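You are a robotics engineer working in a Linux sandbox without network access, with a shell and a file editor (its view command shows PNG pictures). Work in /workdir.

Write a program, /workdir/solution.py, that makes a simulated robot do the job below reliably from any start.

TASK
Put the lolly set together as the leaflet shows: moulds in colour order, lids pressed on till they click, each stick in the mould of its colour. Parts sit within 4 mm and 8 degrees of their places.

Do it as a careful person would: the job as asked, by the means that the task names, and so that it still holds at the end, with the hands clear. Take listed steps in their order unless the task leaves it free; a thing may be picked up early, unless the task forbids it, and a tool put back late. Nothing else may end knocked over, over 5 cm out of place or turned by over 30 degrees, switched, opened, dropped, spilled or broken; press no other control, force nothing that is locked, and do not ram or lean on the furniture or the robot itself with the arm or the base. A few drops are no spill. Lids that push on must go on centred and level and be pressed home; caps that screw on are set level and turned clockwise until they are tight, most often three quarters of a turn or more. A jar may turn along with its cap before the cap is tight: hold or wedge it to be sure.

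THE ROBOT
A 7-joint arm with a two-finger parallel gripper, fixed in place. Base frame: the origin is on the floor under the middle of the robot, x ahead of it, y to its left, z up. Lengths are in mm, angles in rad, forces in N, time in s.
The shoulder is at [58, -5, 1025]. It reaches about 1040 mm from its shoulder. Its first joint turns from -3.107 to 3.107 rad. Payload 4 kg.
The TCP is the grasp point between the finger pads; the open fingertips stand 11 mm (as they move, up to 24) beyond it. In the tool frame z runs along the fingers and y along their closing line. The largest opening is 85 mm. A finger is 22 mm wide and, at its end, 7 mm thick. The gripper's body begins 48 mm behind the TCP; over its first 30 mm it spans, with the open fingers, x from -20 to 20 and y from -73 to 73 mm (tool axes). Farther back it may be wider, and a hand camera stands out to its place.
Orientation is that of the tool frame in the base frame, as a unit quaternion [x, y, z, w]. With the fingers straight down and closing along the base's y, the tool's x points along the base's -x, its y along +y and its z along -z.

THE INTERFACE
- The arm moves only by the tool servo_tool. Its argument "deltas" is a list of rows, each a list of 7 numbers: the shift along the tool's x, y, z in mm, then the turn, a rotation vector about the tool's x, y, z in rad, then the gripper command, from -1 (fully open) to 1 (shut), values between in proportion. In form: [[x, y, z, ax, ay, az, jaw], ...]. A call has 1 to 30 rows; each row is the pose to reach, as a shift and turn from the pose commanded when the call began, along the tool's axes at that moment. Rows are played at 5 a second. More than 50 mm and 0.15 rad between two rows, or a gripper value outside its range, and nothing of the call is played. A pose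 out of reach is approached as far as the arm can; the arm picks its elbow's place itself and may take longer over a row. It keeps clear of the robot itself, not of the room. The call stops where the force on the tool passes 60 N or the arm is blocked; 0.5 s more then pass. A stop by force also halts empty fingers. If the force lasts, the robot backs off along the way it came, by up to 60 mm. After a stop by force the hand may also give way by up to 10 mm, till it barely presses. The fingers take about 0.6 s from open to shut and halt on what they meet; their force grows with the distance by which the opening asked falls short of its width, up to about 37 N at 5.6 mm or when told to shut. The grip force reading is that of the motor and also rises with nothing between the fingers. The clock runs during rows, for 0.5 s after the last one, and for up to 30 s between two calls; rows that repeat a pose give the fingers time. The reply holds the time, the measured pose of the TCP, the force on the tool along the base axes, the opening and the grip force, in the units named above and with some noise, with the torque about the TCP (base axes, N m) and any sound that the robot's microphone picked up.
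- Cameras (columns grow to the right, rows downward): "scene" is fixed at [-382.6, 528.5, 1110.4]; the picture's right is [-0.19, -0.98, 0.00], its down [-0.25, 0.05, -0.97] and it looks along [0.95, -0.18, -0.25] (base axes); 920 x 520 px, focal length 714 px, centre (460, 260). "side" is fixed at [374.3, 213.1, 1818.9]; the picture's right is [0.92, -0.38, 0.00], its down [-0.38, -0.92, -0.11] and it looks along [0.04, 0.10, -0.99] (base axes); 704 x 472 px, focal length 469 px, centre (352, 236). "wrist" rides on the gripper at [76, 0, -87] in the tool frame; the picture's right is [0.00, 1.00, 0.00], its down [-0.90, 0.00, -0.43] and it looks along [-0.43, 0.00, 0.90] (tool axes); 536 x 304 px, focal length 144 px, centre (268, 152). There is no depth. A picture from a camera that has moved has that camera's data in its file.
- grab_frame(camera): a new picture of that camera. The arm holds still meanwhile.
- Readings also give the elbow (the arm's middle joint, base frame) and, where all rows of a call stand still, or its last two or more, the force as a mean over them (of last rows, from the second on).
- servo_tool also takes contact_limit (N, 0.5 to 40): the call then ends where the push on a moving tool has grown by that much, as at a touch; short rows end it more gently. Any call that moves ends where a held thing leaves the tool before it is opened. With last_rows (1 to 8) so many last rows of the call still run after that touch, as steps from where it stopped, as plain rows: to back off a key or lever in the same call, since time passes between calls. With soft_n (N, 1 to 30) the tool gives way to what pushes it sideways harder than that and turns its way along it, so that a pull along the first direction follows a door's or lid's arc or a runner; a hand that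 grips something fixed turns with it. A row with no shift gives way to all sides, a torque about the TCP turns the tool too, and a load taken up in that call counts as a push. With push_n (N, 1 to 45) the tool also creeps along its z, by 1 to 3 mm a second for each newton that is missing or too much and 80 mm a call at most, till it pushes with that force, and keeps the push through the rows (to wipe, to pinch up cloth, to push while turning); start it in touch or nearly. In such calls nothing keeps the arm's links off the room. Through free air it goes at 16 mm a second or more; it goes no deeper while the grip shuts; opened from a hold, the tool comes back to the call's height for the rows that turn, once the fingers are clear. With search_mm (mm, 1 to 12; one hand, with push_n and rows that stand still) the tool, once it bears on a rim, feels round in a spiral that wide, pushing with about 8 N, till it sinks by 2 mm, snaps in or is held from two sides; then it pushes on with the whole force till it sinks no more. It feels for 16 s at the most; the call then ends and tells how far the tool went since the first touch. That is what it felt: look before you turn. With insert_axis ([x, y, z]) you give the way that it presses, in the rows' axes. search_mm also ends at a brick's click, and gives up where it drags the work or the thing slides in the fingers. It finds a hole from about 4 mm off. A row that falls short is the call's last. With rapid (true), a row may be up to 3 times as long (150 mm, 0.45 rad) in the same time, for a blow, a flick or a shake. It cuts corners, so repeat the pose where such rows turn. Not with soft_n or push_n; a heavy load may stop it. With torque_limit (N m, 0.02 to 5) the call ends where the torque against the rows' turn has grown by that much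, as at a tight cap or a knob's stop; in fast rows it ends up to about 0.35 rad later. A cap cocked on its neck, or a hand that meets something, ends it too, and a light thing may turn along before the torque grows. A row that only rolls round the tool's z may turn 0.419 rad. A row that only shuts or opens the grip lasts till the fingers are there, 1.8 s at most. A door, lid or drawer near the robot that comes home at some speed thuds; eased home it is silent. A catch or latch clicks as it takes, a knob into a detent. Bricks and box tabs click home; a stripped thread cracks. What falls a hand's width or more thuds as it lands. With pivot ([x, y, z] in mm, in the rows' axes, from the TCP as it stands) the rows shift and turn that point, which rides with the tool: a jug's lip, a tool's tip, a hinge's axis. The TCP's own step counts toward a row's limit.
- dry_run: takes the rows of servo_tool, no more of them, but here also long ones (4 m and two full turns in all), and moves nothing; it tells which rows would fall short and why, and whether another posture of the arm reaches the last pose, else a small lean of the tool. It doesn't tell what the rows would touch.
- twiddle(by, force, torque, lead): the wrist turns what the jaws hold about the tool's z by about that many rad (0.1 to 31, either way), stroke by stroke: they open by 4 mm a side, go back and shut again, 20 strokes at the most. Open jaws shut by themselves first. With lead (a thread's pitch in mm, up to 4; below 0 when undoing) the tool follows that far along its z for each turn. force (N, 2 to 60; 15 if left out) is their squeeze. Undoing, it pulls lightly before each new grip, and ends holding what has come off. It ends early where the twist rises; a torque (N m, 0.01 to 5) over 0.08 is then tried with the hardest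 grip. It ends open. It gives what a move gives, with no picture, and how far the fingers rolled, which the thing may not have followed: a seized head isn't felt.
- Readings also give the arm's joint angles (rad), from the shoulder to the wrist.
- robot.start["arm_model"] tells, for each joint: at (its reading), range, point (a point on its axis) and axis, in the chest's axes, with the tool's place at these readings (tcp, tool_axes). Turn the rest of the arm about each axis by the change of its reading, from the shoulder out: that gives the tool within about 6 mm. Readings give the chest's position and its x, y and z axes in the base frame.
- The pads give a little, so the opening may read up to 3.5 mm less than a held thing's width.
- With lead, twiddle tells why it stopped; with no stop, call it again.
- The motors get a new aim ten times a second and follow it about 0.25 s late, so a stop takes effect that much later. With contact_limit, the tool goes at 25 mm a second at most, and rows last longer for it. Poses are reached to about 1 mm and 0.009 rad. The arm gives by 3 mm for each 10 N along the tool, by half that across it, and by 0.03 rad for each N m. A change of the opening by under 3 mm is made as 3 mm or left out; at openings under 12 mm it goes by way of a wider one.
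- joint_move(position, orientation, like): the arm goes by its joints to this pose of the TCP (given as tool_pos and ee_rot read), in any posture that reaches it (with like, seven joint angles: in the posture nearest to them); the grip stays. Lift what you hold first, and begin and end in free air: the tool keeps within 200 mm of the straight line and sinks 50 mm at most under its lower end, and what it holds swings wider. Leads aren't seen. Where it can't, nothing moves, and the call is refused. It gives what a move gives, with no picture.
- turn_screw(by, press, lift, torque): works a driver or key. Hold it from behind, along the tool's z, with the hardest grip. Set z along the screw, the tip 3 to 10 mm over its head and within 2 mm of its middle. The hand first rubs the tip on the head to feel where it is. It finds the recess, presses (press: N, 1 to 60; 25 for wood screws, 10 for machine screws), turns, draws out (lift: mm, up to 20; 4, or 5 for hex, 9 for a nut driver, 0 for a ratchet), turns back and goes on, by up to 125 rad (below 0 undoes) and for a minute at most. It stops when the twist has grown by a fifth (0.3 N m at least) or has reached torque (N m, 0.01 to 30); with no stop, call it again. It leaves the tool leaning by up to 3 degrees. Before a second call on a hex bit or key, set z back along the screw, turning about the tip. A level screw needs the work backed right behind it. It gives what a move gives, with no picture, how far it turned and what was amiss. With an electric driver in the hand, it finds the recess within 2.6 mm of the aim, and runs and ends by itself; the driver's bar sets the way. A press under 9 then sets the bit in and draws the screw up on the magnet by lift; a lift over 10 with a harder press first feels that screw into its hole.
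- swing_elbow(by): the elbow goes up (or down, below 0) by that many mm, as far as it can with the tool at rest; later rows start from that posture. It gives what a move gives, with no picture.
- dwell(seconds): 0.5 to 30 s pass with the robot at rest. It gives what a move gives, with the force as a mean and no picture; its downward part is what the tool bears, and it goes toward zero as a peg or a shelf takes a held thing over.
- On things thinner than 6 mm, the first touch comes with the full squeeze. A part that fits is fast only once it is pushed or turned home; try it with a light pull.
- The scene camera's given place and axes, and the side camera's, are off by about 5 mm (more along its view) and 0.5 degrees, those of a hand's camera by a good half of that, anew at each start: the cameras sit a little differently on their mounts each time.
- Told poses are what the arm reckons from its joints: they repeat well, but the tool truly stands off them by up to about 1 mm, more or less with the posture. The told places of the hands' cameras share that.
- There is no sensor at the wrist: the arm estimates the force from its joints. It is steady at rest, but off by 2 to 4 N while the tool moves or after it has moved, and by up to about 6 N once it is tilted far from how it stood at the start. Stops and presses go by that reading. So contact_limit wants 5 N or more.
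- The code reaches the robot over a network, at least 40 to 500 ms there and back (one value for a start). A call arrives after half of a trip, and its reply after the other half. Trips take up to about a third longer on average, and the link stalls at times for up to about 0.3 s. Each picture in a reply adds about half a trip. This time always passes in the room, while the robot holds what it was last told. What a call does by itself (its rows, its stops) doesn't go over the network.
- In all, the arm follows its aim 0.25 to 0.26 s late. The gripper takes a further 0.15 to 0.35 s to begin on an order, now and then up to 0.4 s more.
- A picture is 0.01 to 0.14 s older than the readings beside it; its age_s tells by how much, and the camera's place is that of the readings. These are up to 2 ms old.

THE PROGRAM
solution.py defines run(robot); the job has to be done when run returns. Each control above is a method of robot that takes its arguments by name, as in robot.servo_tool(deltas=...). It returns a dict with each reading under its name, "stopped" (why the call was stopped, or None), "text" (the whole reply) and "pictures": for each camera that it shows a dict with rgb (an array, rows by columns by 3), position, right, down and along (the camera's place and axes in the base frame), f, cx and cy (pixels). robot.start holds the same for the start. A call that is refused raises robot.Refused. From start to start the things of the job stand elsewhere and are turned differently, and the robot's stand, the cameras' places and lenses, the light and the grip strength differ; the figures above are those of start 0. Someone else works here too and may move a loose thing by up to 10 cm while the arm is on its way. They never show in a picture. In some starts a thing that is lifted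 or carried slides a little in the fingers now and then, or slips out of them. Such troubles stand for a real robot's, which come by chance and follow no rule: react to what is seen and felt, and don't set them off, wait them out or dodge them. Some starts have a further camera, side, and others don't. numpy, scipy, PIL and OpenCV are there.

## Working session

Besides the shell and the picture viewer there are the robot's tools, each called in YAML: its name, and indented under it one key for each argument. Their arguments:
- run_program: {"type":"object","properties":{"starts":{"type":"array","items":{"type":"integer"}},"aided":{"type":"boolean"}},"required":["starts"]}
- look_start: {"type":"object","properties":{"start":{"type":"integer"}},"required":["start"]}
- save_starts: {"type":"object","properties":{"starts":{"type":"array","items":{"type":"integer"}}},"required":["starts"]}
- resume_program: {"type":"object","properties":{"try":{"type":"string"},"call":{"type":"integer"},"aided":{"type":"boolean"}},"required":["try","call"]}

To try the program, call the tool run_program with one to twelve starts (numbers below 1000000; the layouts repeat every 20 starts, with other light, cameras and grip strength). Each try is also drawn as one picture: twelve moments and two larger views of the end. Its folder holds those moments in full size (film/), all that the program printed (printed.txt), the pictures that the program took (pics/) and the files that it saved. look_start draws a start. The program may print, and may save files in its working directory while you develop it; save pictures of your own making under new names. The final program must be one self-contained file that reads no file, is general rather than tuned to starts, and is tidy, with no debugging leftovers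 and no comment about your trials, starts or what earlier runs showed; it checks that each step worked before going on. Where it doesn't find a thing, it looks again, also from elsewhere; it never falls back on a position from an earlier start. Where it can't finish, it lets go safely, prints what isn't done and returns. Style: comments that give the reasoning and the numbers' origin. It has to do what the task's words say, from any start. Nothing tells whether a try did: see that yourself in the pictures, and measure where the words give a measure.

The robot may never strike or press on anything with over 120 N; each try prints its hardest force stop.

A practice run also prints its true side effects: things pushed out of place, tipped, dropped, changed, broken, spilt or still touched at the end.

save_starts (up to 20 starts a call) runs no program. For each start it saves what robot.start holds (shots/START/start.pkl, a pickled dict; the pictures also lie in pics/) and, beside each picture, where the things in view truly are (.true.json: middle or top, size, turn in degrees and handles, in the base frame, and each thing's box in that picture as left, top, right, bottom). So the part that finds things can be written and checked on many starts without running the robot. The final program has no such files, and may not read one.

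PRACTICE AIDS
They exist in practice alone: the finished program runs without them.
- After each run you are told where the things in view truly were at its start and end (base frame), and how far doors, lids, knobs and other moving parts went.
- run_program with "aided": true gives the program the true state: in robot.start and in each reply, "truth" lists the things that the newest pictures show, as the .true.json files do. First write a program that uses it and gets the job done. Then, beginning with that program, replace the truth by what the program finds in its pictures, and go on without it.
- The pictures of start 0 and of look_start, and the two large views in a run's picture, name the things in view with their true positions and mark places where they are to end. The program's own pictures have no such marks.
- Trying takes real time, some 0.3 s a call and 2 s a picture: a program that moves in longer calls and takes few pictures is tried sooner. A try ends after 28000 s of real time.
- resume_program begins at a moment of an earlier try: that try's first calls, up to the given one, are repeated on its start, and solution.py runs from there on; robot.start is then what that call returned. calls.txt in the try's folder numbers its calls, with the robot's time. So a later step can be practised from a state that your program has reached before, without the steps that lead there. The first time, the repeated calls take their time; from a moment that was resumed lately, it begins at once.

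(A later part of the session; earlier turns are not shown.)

View /workdir/v/side0.jpg

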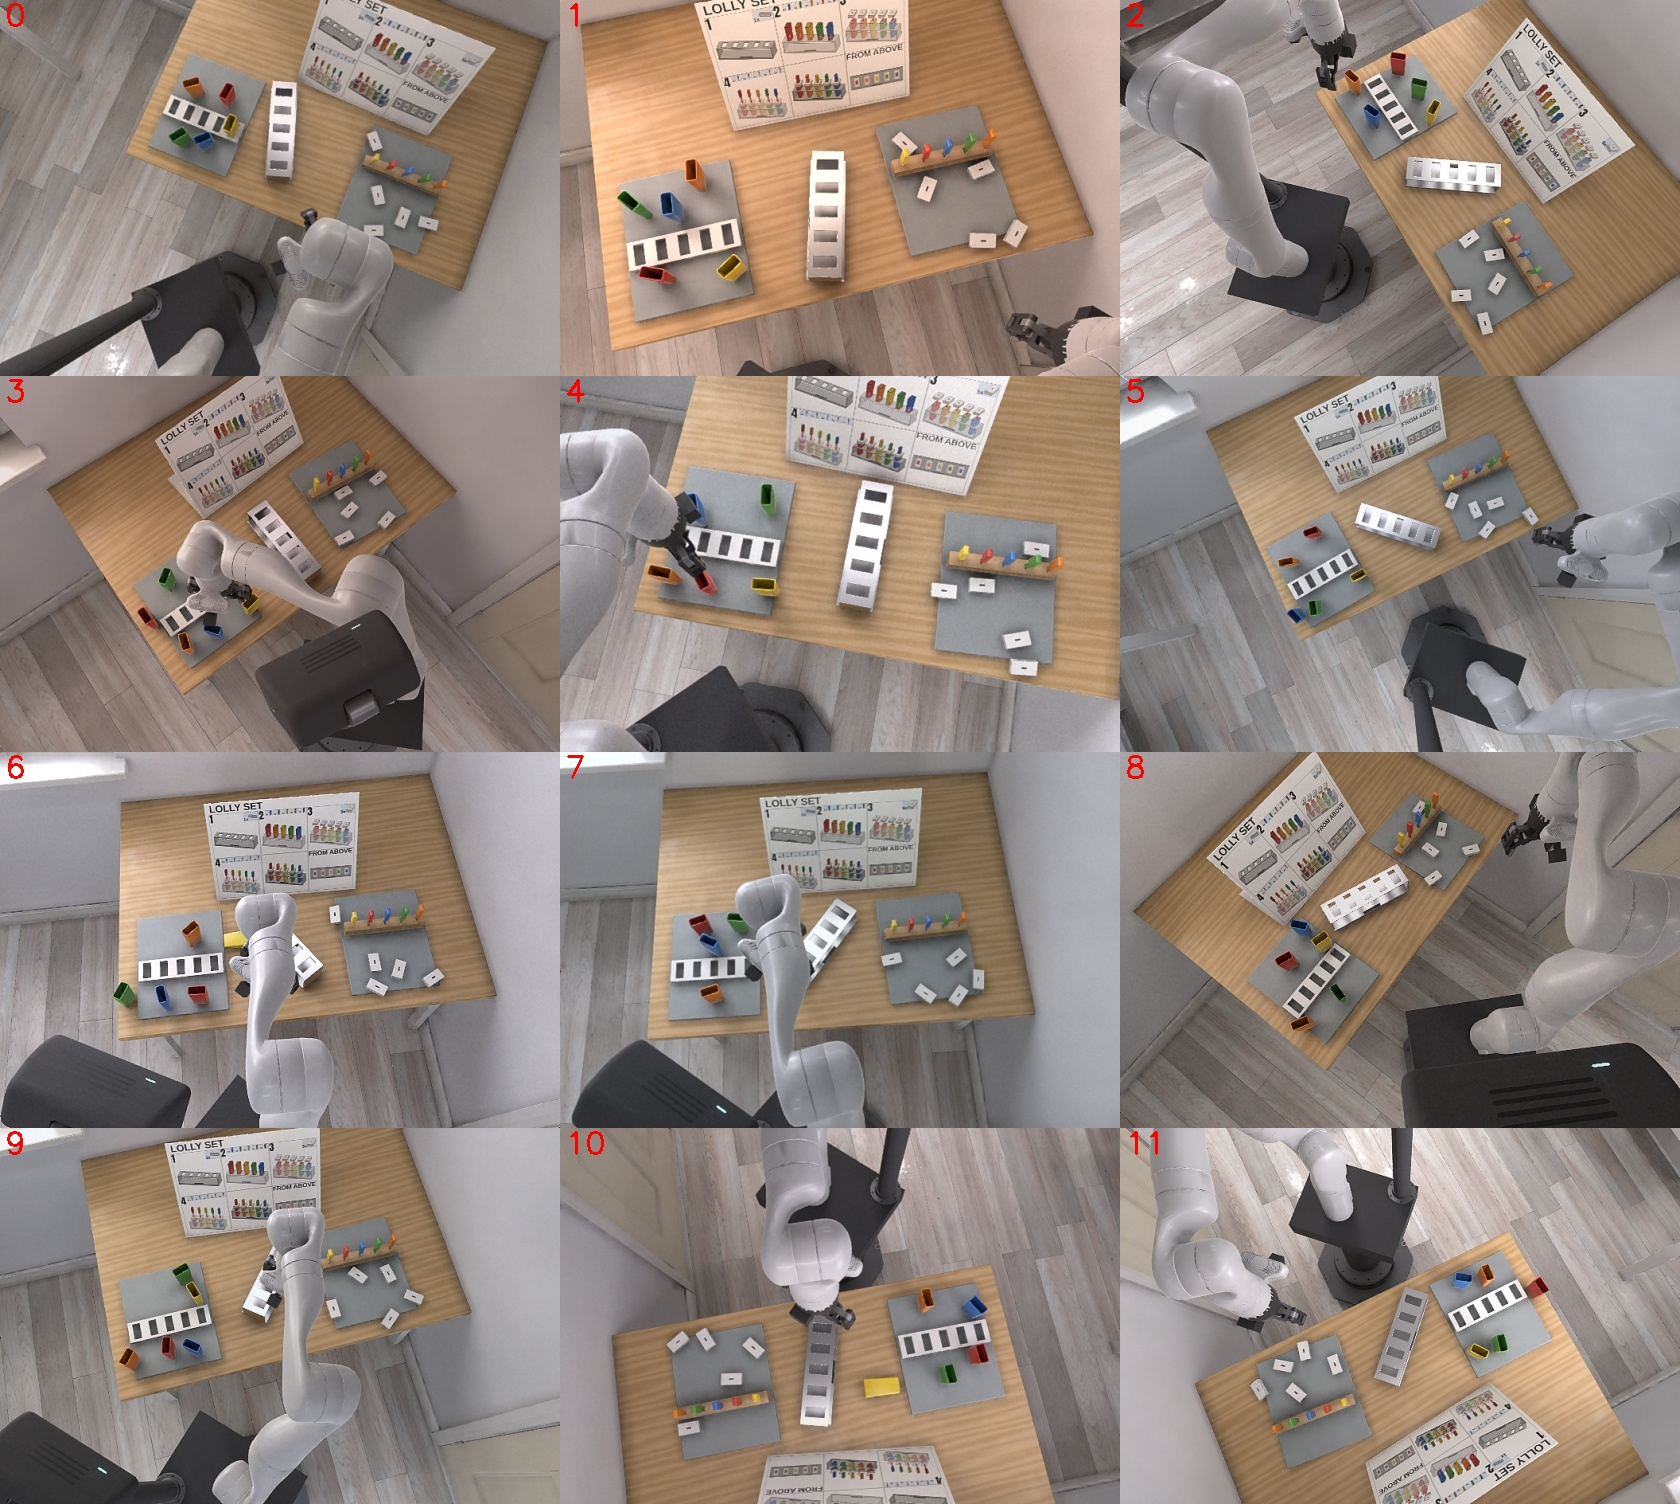

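View /workdir/v/side1.jpg

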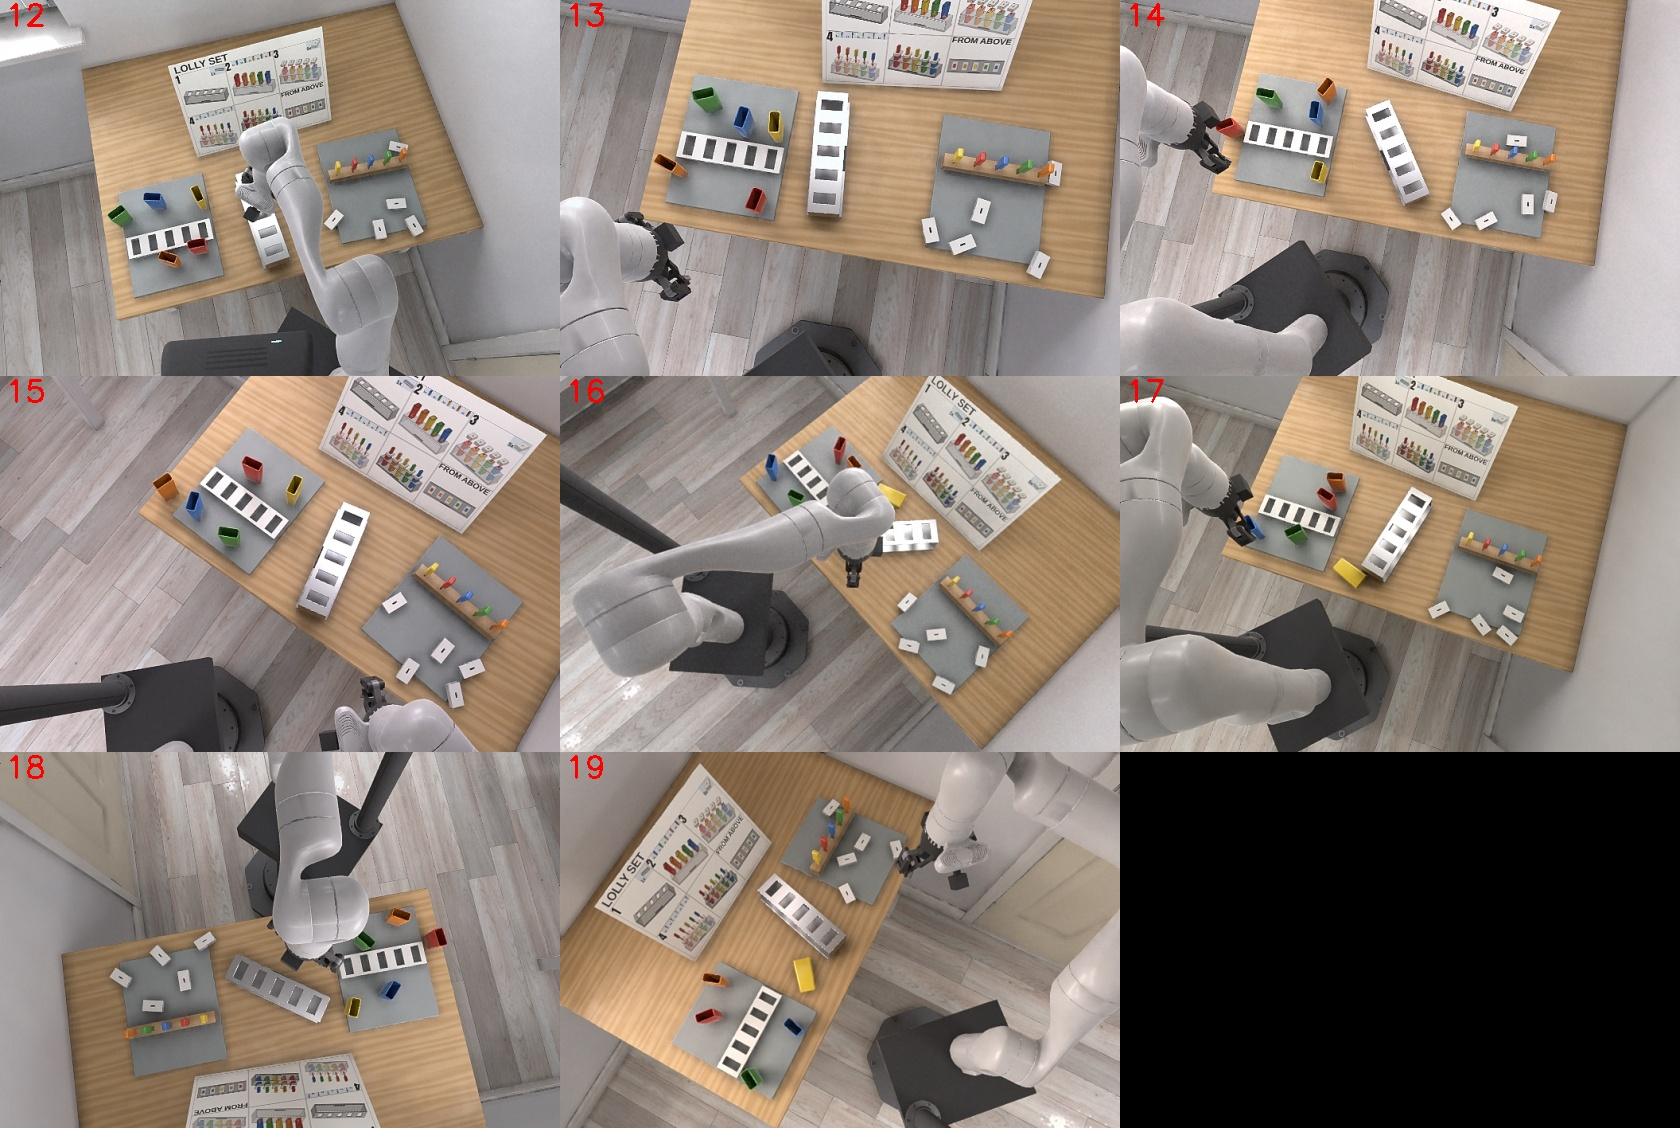

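View /workdir/v/scene0.jpg

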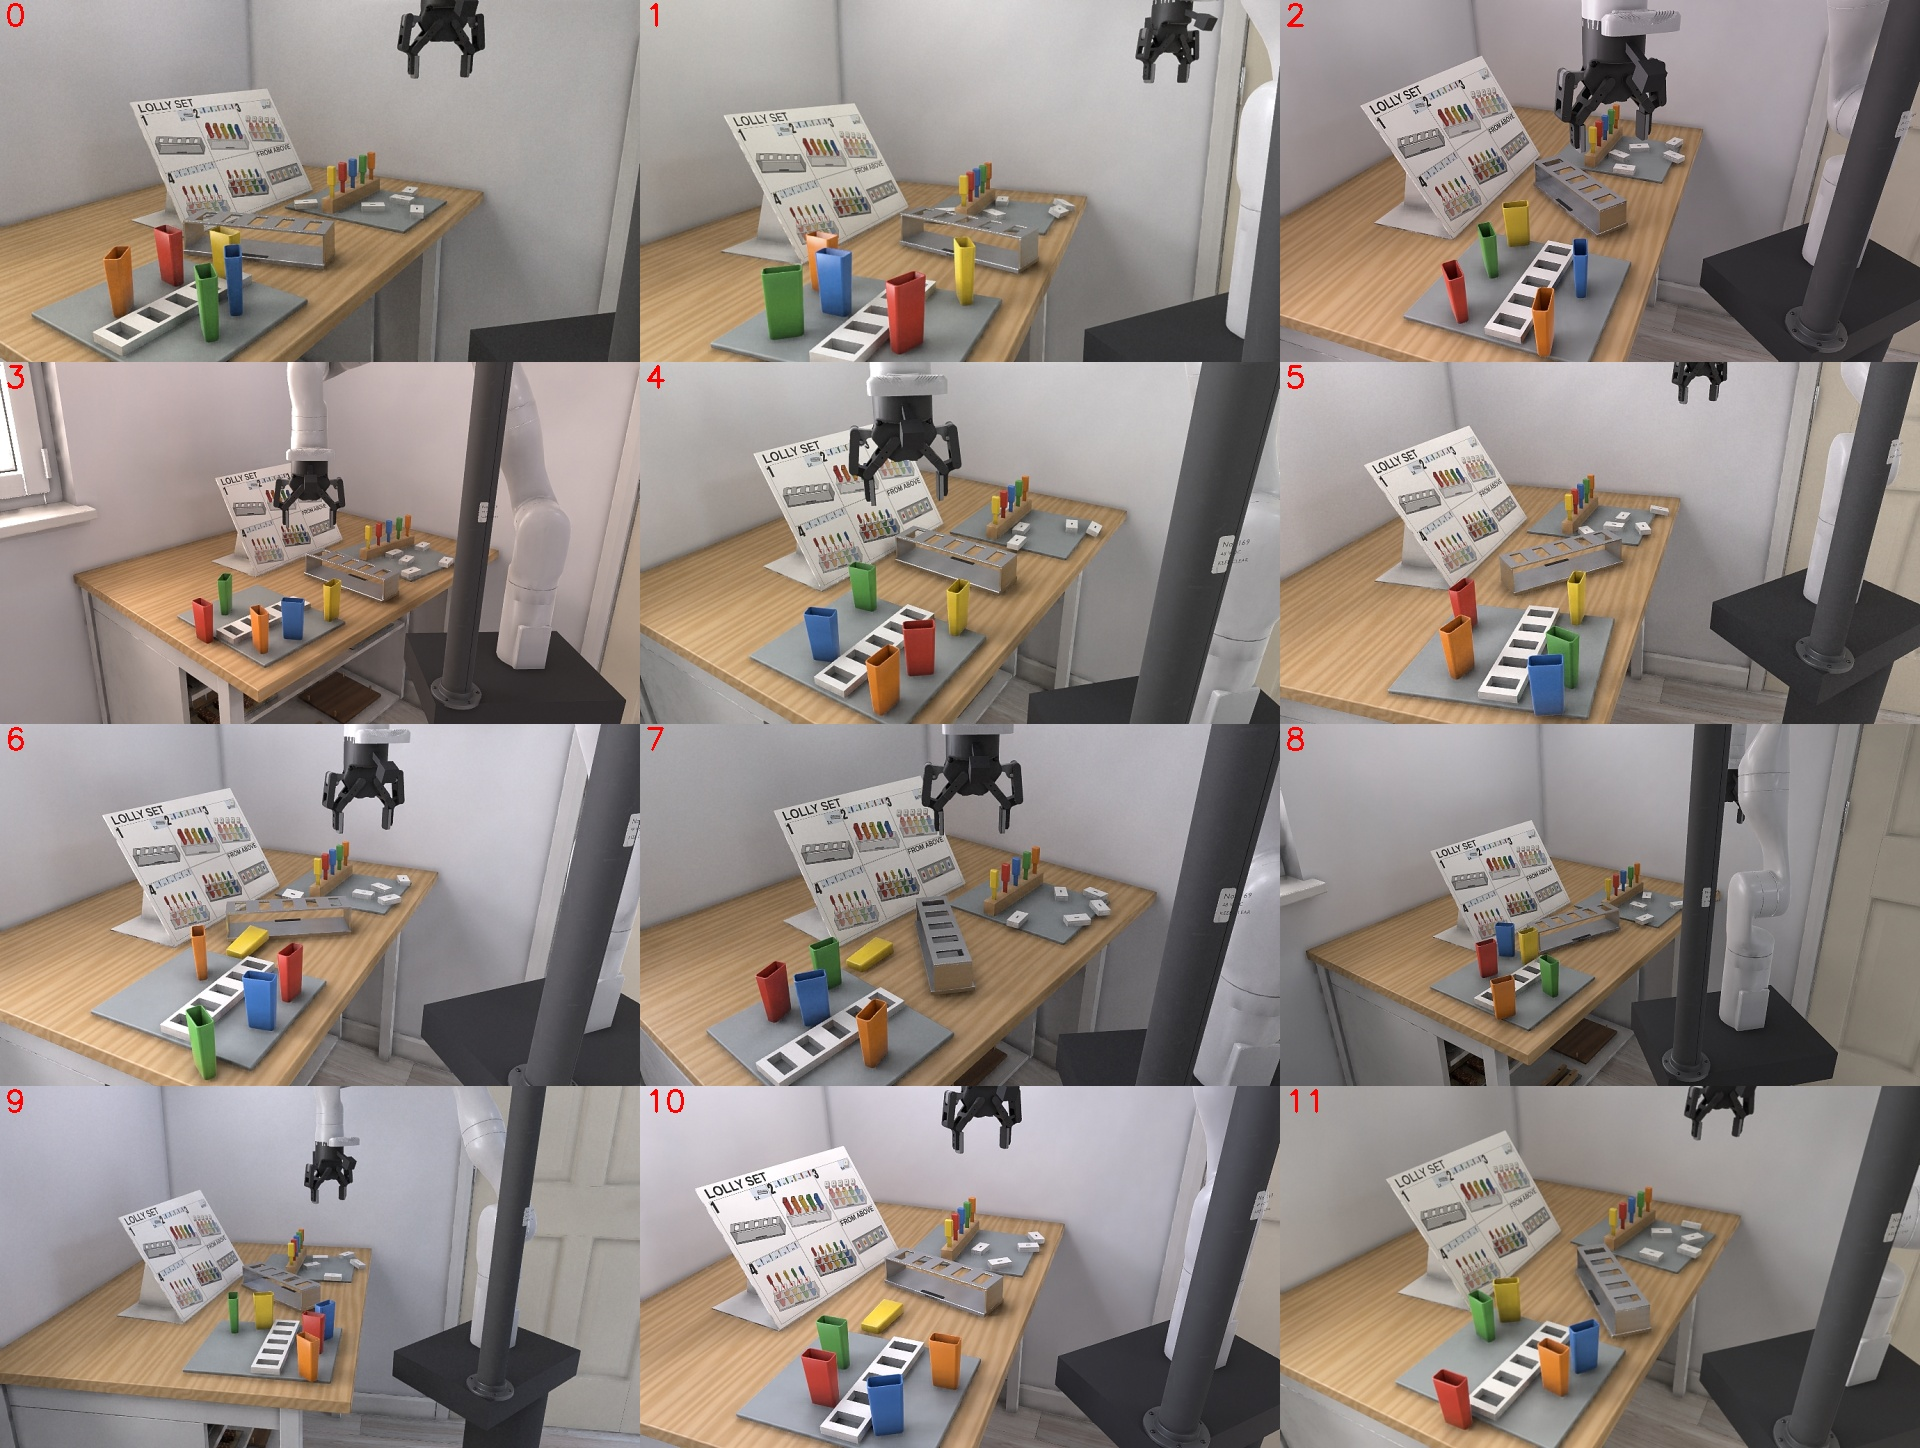

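```bash
cd /workdir; cat > crop.py <<'E'
import sys,cv2
f,x0,y0,x1,y1,s,o=sys.argv[1],*map(int,sys.argv[2:6]),float(sys.argv[6]),sys.argv[7]
im=cv2.imread(f)[y0:y1,x0:x1]
cv2.imwrite(o,cv2.resize(im,None,fx=s,fy=s,interpolation=cv2.INTER_CUBIC))
E
python3 crop.py shots/1/pics/000_side.png 160 0 460 170 5 v/a.png; python3 crop.py shots/4/pics/000_scene.png 150 80 700 360 2.8 v/b.png
```

```text
(no output)
```

View /workdir/v/a.png

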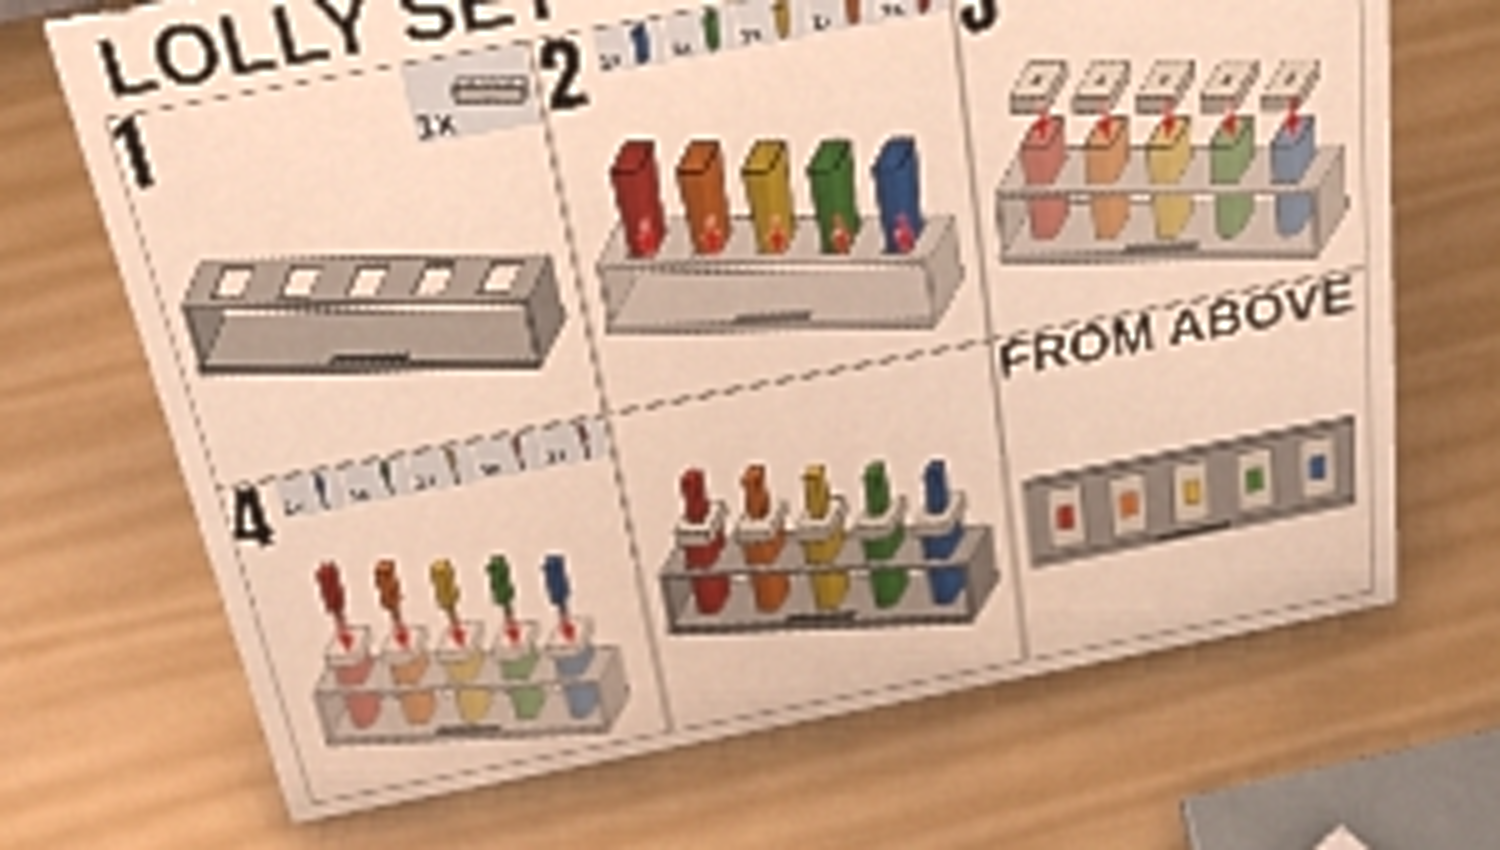

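View /workdir/v/b.png

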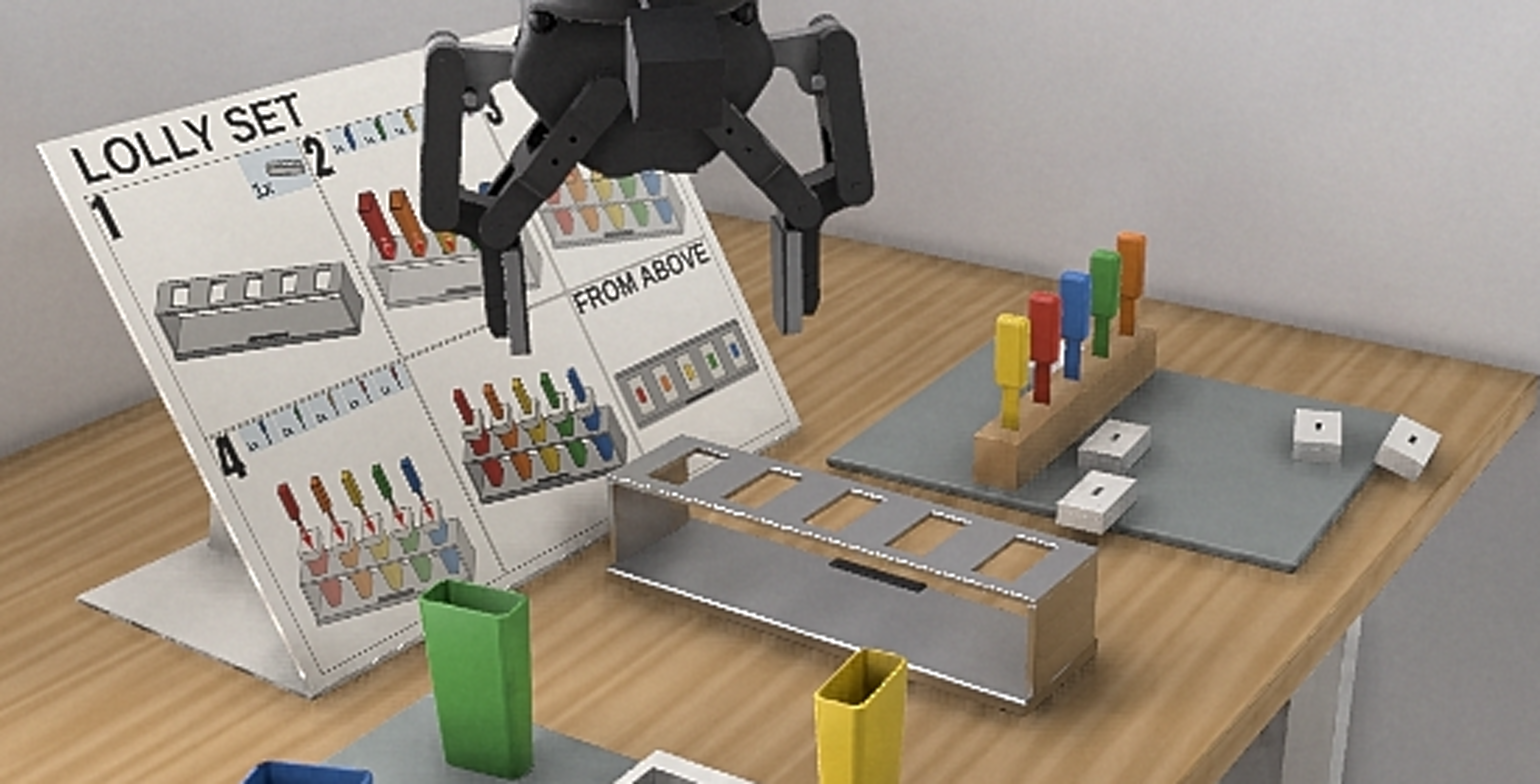

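```bash
cd /workdir; cat > lib0.py <<'E'
import numpy as np, pickle, time
from scipy.spatial.transform import Rotation as Rot
def Rz(a): return Rot.from_rotvec([0,0,a]).as_matrix()
DOWN=np.diag([-1.,1,-1])
def tool_R(head,tilt=0.0):
    # head: direction (base yaw) of the tool's -x, i.e. where the camera looks
    return Rz(head)@DOWN@Rot.from_rotvec([0,tilt,0]).as_matrix()
class Arm:
    def __init__(s,robot):
        s.r=robot; s.last=robot.start; s.jaw=-1.0; s.sync(); s.shots=[]
    def meas(s): return np.array(s.last['tool_pos'],float),Rot.from_quat(s.last['ee_rot']).as_matrix()
    def sync(s): s.p,s.R=s.meas()
    def move(s,p,R=None,jaw=None,step=45.,astep=0.14,hold=0,roll=None,**kw):
        p=np.array(p,float); R=s.R if R is None else R
        if jaw is not None: s.jaw=jaw
        rv=Rot.from_matrix(s.R.T@R).as_rotvec()
        if roll is not None and abs(rv[2])>1e-3:
            j7=s.last['joint angles'][6]
        n=max(1,int(np.ceil(max(np.linalg.norm(p-s.p)/step,np.linalg.norm(rv)/astep))))
        poses=[(s.p+(p-s.p)*k/n,s.R@Rot.from_rotvec(rv*k/n).as_matrix()) for k in range(1,n+1)]
        poses+= [poses[-1]]*hold
        for i in range(0,len(poses),20):
            ch=poses[i:i+20]
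            rows=[[*(s.R.T@(a-s.p)),*Rot.from_matrix(s.R.T@b).as_rotvec(),s.jaw] for a,b in ch]
            s.last=s.r.servo_tool(deltas=np.array(rows).tolist(),**kw)
            s.p,s.R=ch[-1]
            if s.last['stopped']: s.sync(); break
        return s.last
    def shot(s,cam='wrist',tag=''):
        r=s.r.grab_frame(camera=cam)
        s.shots.append(dict(tag=tag,cam=cam,pic=r['pictures'][cam],truth=r.get('truth'),tool_pos=s.last['tool_pos'],ee_rot=s.last['ee_rot'],w=s.last['gripper_width']))
        return r
    def save(s): pickle.dump(s.shots,open('shots.pkl','wb'))
def find(truth,name): return [t for t in truth if t['name']==name]
E
cat > ex1.py <<'E'
def run(robot):
    a=Arm(robot)
    tr=robot.start['truth']; print(type(tr), tr if not isinstance(tr,list) else tr[0])
    rack=find(tr,'lolly rack')[0]; c=np.array(rack['centre']); yaw=np.radians(rack['yaw'])
    t=time.time()
    r=a.move([350,350,1050],tool_R(0.78)); print(time.time()-t,r.keys(),r['text'],r['pictures'].keys(),a.p)
    t=time.time(); r=a.shot(); print(time.time()-t,r.keys(),r['text'])
    head=yaw+np.pi if np.cos(yaw-0.78)<0 else yaw
    for h in (head,head-np.pi/2):
      for z in (950,880,835):
        r=a.move([c[0],c[1],z],tool_R(h)); print(r['tool_pos'],a.p,r['ee_rot'],r['joint angles'],r['force'],r['t']); a.shot(tag='rack')
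      a.move([c[0],c[1],950])
    for name,zs in (('red lolly mould',(930,865)),('blue lolly stick',(940,880)),):
        t=find(tr,name)[0]; c=np.array(t['centre']); y=np.radians(t['yaw'])
        y=(y-0.5+np.pi/2)%np.pi-np.pi/2+0.5
        for h in (y,y+np.pi/2 if y<0.5 else y-np.pi/2):
            for z in zs:
                r=a.move([c[0],c[1],z],tool_R(h)); print(r['tool_pos'],a.p,r['ee_rot'],r['joint angles'],r['force'],r['t']); a.shot(tag=name)
            a.move([c[0],c[1],950])
    t=min(find(tr,'drip lid'),key=lambda t:t['centre'][0]); c=np.array(t['centre']); y=np.radians(t['yaw'])
    y=(y-0.5+np.pi/2)%np.pi-np.pi/2+0.5
    for z in (900,830,790):
        r=a.move([c[0],c[1],z],tool_R(y)); print(r['tool_pos'],a.p,r['ee_rot'],r['joint angles'],r['force'],r['t']); a.shot(tag='lid')
    a.move([c[0],c[1],950])
    r=a.move([100,550,1000],tool_R(0.78))
    for j in (-1,-0.5,0,0.3,0.6,0.8,1):
        r=a.move(a.p,jaw=j,hold=2); print(j,r['gripper_width'],r['gripper_force'],r['t']); a.shot(tag='jaw'); a.shot('scene',tag='jaw')
    a.move(a.p,tool_R(0.78+1.57),jaw=-1); a.shot('scene',tag='jaw')
    print(robot.dry_run(deltas=[[0,0,0,0,0,2.5,-1],[0,900,0,0,0,2.5,-1]]))
    a.save()
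E
cat lib0.py ex1.py > solution.py
```

```text
(no output)
```

run_program:
  starts: [0]
  aided: true

```text
start 0: the program ran to its end; ended at 84 s after 68 calls; force stops 0; side effects: none; picture: runs/003_start0/film.png
truly, at the start (base frame, mm): lolly rack middle [482.0, 473.0, 773.0], turned -117.0 degrees; red lolly mould middle [380.0, 620.0, 793.0], turned -51.0 degrees; red lolly stick middle [714.0, 259.0, 800.0], turned -45.0 degrees; orange lolly mould middle [300.0, 680.0, 793.0], turned -98.0 degrees; orange lolly stick middle [814.0, 159.0, 800.0], turned -45.0 degrees; yellow lolly mould middle [355.0, 533.0, 793.0], turned -45.0 degrees; yellow lolly stick middle [681.0, 292.0, 800.0], turned -45.0 degrees; green lolly mould middle [214.0, 559.0, 793.0], turned -80.0 degrees; green lolly stick middle [782.0, 191.0, 800.0], turned -45.0 degrees; blue lolly mould middle [272.0, 523.0, 793.0], turned -90.0 degrees; blue lolly stick middle [748.0, 225.0, 800.0], turned -45.0 degrees; drip lid middle [721.0, 346.0, 755.0], turned -4.0 degrees; drip lid middle [613.0, 112.0, 755.0], turned -113.0 degrees; drip lid middle [665.0, 199.0, 755.0], turned 168.0 degrees; drip lid middle [704.0, 114.0, 755.0], turned -45.0 degrees; drip lid middle [763.0, 71.0, 755.0], turned -128.0 degrees
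truly, at the end (base frame, mm): lolly rack middle [482.0, 473.0, 773.0], turned -117.0 degrees; red lolly mould middle [380.0, 620.0, 793.0], turned -51.0 degrees; red lolly stick middle [714.0, 259.0, 800.0], turned -45.0 degrees; orange lolly mould middle [300.0, 680.0, 793.0], turned -98.0 degrees; orange lolly stick middle [814.0, 159.0, 800.0], turned -45.0 degrees; yellow lolly mould middle [355.0, 533.0, 793.0], turned -45.0 degrees; yellow lolly stick middle [681.0, 292.0, 800.0], turned -45.0 degrees; green lolly mould middle [214.0, 559.0, 793.0], turned -80.0 degrees; green lolly stick middle [782.0, 191.0, 800.0], turned -45.0 degrees; blue lolly mould middle [272.0, 523.0, 793.0], turned -90.0 degrees; blue lolly stick middle [748.0, 225.0, 800.0], turned -45.0 degrees; drip lid middle [721.0, 346.0, 755.0], turned -4.0 degrees; drip lid middle [613.0, 112.0, 755.0], turned -113.0 degrees; drip lid middle [665.0, 199.0, 755.0], turned 168.0 degrees; drip lid middle [704.0, 114.0, 755.0], turned -45.0 degrees; drip lid middle [763.0, 71.0, 755.0], turned -128.0 degrees
ere)', 'would fall short': 'row 2 (row 2: joint 4 at its end (1 is at the shoulder); short by 850.0 mm and 0.0 rad; no clear posture reaches the last pose from here)', 'truth': [{'name': 'lolly rack', 'centre': [482.0, 473.0, 773.0], 'size': [270.0, 80.0, 66.0], 'yaw': -117.0, 'tilt': 0, 'foot_top_z': [740.0, 806.0]}, {'name': 'red lolly mould', 'centre': [380.0, 620.0, 793.0], 'size': [24.0, 48.0, 90.0], 'yaw': -51.0, 'tilt': 0, 'foot_top_z': [748.0, 838.0]}, {'name': 'red lolly stick', 'centre': [714.0, 259.0, 800.0], 'size': [12.0, 20.0, 105.0], 'yaw': -45.0, 'tilt': 1, 'foot_top_z': [748.0, 853.0]}, {'name': 'orange lolly mould', 'centre': [300.0, 680.0, 793.0], 'size': [24.0, 48.0, 90.0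], 'yaw': -98.0, 'tilt': 0, 'foot_top_z': [748.0, 838.0]}, {'name': 'orange lolly stick', 'centre': [814.0, 159.0, 800.0], 'size': [12.0, 20.0, 105.0], 'yaw': -45.0, 'tilt': 1, 'foot_top_z': [748.0, 853.0]}, {'name': 'yellow lolly mould', 'centre': [355.0, 533.0, 793.0], 'size': [24.0, 48.0, 90.0], 'yaw': -45.0, 'tilt': 0, 'foot_top_z': [748.0, 838.0]}, {'name': 'yellow lolly stick', 'centre': [681.0, 292.0, 800.0], 'size': [12.0, 20.0, 105.0], 'yaw': -45.0, 'tilt': 1, 'foot_top_z': [748.0, 853.0]}, {'name': 'green lolly mould', 'centre': [214.0, 559.0, 793.0], 'size': [24.0, 48.0, 90.0], 'yaw': -80.0, 'tilt': 0, 'foot_top_z': [748.0, 838.0]}, {'name': 'green lolly stick', 'centre': [782.0, 191.0, 800.0], 'size': [12.0, 20.0, 105.0], 'yaw': -45.0, 'tilt': 1, 'foot_top_z': [748.0, 853.0]}, {'name': 'blue lolly mould', 'centre': [272.0, 523.0, 793.0], 'size': [24.0, 48.0, 90.0], 'yaw': -90.0, 'tilt': 0, 'foot_top_z': [748.0, 838.0]}, {'name': 'blue lolly stick', 'centre': [748.0, 225.0, 800.0], 'size': [12.0, 20.0, 105.0], 'yaw': -45.0, 'tilt': 1, 'foot_top_z': [748.0, 853.0]}, {'name': 'drip lid', 'centre': [721.0, 346.0, 755.0], 'size': [29.0, 53.0, 14.0], 'yaw': -4.0, 'tilt': 0, 'foot_top_z': [748.0, 762.0]}, {'name': 'drip lid', 'centre': [613.0, 112.0, 755.0], 'size': [29.0, 53.0, 14.0], 'yaw': -113.0, 'tilt': 0, 'foot_top_z': [748.0, 762.0]}, {'name': 'drip lid', 'centre': [665.0, 199.0, 755.0], 'size': [29.0, 53.0, 14.0], 'yaw': 168.0, 'tilt': 0, 'foot_top_z': [748.0, 762.0]}, {'name': 'drip lid', 'centre': [704.0, 114.0, 755.0], 'size': [29.0, 53.0, 14.0], 'yaw': -45.0, 'tilt': 0, 'foot_top_z': [748.0, 762.0]}, {'name': 'drip lid', 'centre': [763.0, 71.0, 755.0], 'size': [29.0, 53.0, 14.0], 'yaw': -128.0, 'tilt': 0, 'foot_top_z': [748.0, 762.0]}], 'pictures': {}}
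```

```bash
cd /workdir; ls runs/003_start0 runs/003_start0/pics | head -30; cut -c1-700 runs/003_start0/printed.txt; head -8 runs/003_start0/calls.txt | cut -c1-300
```

```text
runs/003_start0:
calls.txt
film
film.png
pics
printed.txt
shots.pkl
solution.py

runs/003_start0/pics:
000_scene.json
000_scene.png
000_side.json
000_side.png
000_wrist.json
000_wrist.png
002_wrist.json
002_wrist.png
004_wrist.json
004_wrist.png
007_wrist.json
007_wrist.png
009_wrist.json
009_wrist.png
013_wrist.json
013_wrist.png
015_wrist.json
015_wrist.png
017_wrist.json
017_wrist.png
<class 'list'> {'name': 'lolly rack', 'centre': [482.0, 473.0, 773.0], 'size': [270.0, 80.0, 66.0], 'yaw': -117.0, 'tilt': 0, 'foot_top_z': [740.0, 806.0]}
1.204606294631958 dict_keys(['stopped', 'text', 't', 'tool_pos', 'ee_rot', 'force', 'torque', 'gripper_width', 'gripper_force', 'joint angles', 'elbow', "joints allow a turn about the tool's z of", 'chest position', 'chest axes', 'truth', 'pictures']) t: 1.9
tool_pos: [349.4, 350.1, 1049.2]
ee_rot: [-0.382, 0.924, -0.003, 0.001]
force: [0.6, 0.6, 0.2]
torque: [0.06, 0.14, 0.06]
gripper_width: 85.1
gripper_force: 0.1
joint angles: [0.23, 0.597, -1.162, 1.384, 0.548, 1.51, 2.566]
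elbow: [287.8, 44.1, 1375.9]
joints allow a turn about the tool's z of: [6.283, -0.873]
chest position: [-0.1, -0.0, 1024.9]
chest axes: [[1.0, 0.0, 0.0], [0.0, 1.0, 0.0], [0.0, 0.0, 1.0]] dict_keys([]) [ 350.  350. 1050.]
0.5081875324249268 dict_keys(['stopped', 'text', 'taken', 'truth', 'pictures']) taken
[482.1, 472.7, 949.7] [482. 473. 950.] [-0.524, 0.852, -0.001, -0.003] [0.55, 1.04, -1.012, 0.782, 0.819, 1.614, 3.054] [-1.3, 1.0, 0.4] 4.2
[481.8, 472.4, 879.2] [482. 473. 880.] [-0.523, 0.852, -0.001, -0.001] [0.511, 1.094, -0.983, 0.932, 0.841, 1.45, 2.991] [-0.3, -0.3, 1.2] 6.0
[481.7, 473.1, 835.2] [482. 473. 835.] [-0.523, 0.853, 0.0, -0.001] [0.497, 1.152, -0.988, 0.988, 0.89, 1.375, 2.955] [-0.5, 0.5, -0.6] 7.6
[482.2, 472.9, 949.8] [482. 473. 950.] [0.235, 0.972, -0.002, 0.0] [0.6, 0.972, -0.759, 0.792, 0.604, 1.543, 1.555] [-1.1, 0.6, -0.2] 12.9
[481.6, 473.1, 880.0] [482. 473. 880.] [0.233, 0.972, -0.002, -0.001] [0.576, 1.023, -0.735, 0.93, 0.623, 1.377, 1.513] [-0.3, 0.4, -0.2] 14.8
[482.1, 472.4, 834.7] [482. 473. 835.] [0.233, 0.972, -0.002, -0.002] [0.562, 1.075, -0.742, 0.988, 0.667, 1.292, 1.48] [-1.7, 1.0, -1.1] 16.5
[381.3, 619.9, 929.5] [380. 620. 930.] [0.429, 0.903, -0.001, 0.002] [1.044, 1.211, -0.611, 0.202, 0.581, 1.765, 1.093] [-0.5, 0.8, -0.3] 21.3
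[380.8, 619.9, 865.2] [380. 620. 865.] [0.429, 0.903, -0.001, 0.002] [0.983, 1.206, -0.609, 0.461, 0.569, 1.553, 1.016] [0.1, 0.8, 1.0] 23.1
[380.3, 620.3, 929.5] [380. 620. 930.] [-0.334, 0.943, -0.001, 0.001] [1.054, 1.19, -0.417, 0.229, 0.394, 1.74, 2.676] [-0.4, 0.2, 0.3] 29.1
[380.5, 620.1, 865.0] [380. 620. 865.] [-0.333, 0.943, -0.001, 0.001] [1.011, 1.18, -0.421, 0.478, 0.391, 1.52, 2.62] [-0.1, 0.3, -0.9] 30.9
[708.3, 265.7, 939.6] [748. 225. 940.] [0.312, 0.95, 0.002, 0.0] [0.386, 1.255, -0.192, 0.021, 0.188, 1.864, 2.119] [-1.1, 0.7, -0.9] 36.6
[708.4, 266.3, 880.2] [748. 225. 880.] [0.311, 0.95, 0.001, 0.001] [0.353, 1.166, -0.188, 0.421, 0.173, 1.557, 2.08] [-0.2, 0.7, -0.7] 38.8
[708.0, 265.5, 944.3] [748. 225. 940.] [-0.148, 0.989, -0.002, 0.004] [0.393, 1.241, 0.204, 0.023, -0.195, 1.873, 3.053] [-1.6, 1.4, -0.6] 45.0
[708.3, 264.9, 883.5] [748. 225. 880.] [-0.147, 0.989, -0.001, 0.004] [0.386, 1.148, -0.012, 0.436, 0.016, 1.55, 3.046] [-0.7, 0.1, -0.1] 47.9
[535.1, 228.2, 903.3] [613. 112. 900.] [-0.336, 0.942, -0.001, 0.007] [0.026, 0.764, -0.773, 1.428, 0.564, 1.162, 2.948] [-0.6, 0.2, 0.6] 52.7
[535.9, 229.1, 832.2] [613. 112. 830.] [-0.335, 0.942, 0.0, 0.004] [0.051, 0.86, -0.719, 1.497, 0.632, 1.016, 2.894] [-0.7, 0.1, -0.3] 54.6
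[536.4, 229.3, 793.4] [613. 112. 790.] [-0.335, 0.942, 0.0, 0.005] [0.066, 0.916, -0.684, 1.527, 0.675, 0.935, 2.861] [-0.7, -0.3, -0.1] 56.0
-1 85.1 0.1 63.0
-0.5 64.0 0.1 65.8
0 41.9 0.1 68.7
0.3 30.1 0.1 71.5
0.6 17.3 0.2 74.3
0.8 8.3 0.1 77.2
1 0.0 25.9 80.0
{'stopped': None, 'text': 'would fall short: row 2 (row 2: joint 4 at its end (1 is at the shoulder); short by 850.0 mm and 0.0 rad; no clear posture reaches the last pose from here)', 'would fall short': 'row 2 (row 2: joint 4 at its end (1 is at the shoulder); short by 850.0 mm and 0.0 rad; no clear posture reaches the last pose from here)', 'truth': [{'name': 'lolly rack', 'centre': [482.0, 473.0, 773.0], 'size': [270.0, 80.0, 66.0], 'yaw': -117.0, 'tilt': 0, 'foot_top_z': [740.0, 806.0]}, {'name': 'red lolly mould', 'centre': [380.0, 620.0, 793.0], 'size': [24.0, 48.0, 90.0], 'yaw': -51.0, 'tilt': 0, 'foot_top_z': [748.0, 838.0]}, {'name': 'red lolly stick', 'centre': [714.0, 259.0, 800.
1 1.9 s servo_tool
2 2.3 s grab_frame
3 4.2 s servo_tool
4 4.5 s grab_frame
5 6.0 s servo_tool
6 6.3 s grab_frame
7 7.6 s servo_tool
8 7.9 s grab_frame
```

```bash
cd /workdir; cat > sheet.py <<'E'
import sys,cv2,numpy as np
# sheet.py out cols scale files...
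o,c,s=sys.argv[1],int(sys.argv[2]),float(sys.argv[3]); ims=[]
for f in sys.argv[4:]:
    im=cv2.imread(f); im=cv2.resize(im,None,fx=s,fy=s,interpolation=cv2.INTER_CUBIC if s>1 else cv2.INTER_AREA)
    cv2.putText(im,f.split('/')[-1],(4,14),0,0.5,(0,0,255),1); ims.append(im)
h=max(i.shape[0] for i in ims); w=max(i.shape[1] for i in ims)
ims=[np.pad(i,((0,h-i.shape[0]),(0,w-i.shape[1]),(0,0))) for i in ims]
while len(ims)%c: ims.append(ims[0]*0)
cv2.imwrite(o,np.vstack([np.hstack(ims[i:i+c]) for i in range(0,len(ims),c)]))
E
P=runs/003_start0/pics; ls $P/*.png | xargs -n1 basename | tr '\n' ' '; python3 sheet.py v/a.jpg 2 1.7 $P/00[2479]_wrist.png $P/01[37]_wrist.png
```

```text
000_scene.png 000_side.png 000_wrist.png 002_wrist.png 004_wrist.png 007_wrist.png 009_wrist.png 013_wrist.png 015_wrist.png 017_wrist.png 021_wrist.png 023_wrist.png 027_wrist.png 030_wrist.png 034_wrist.png 036_wrist.png 040_wrist.png 042_wrist.png 046_wrist.png 048_wrist.png 051_wrist.png 056_wrist.png 057_scene.png 059_wrist.png 060_scene.png 062_wrist.png 063_scene.png 065_wrist.png 066_scene.png 068_wrist.png 069_scene.png 071_wrist.png 072_scene.png 074_wrist.png 075_scene.png 077_scene.png 
```

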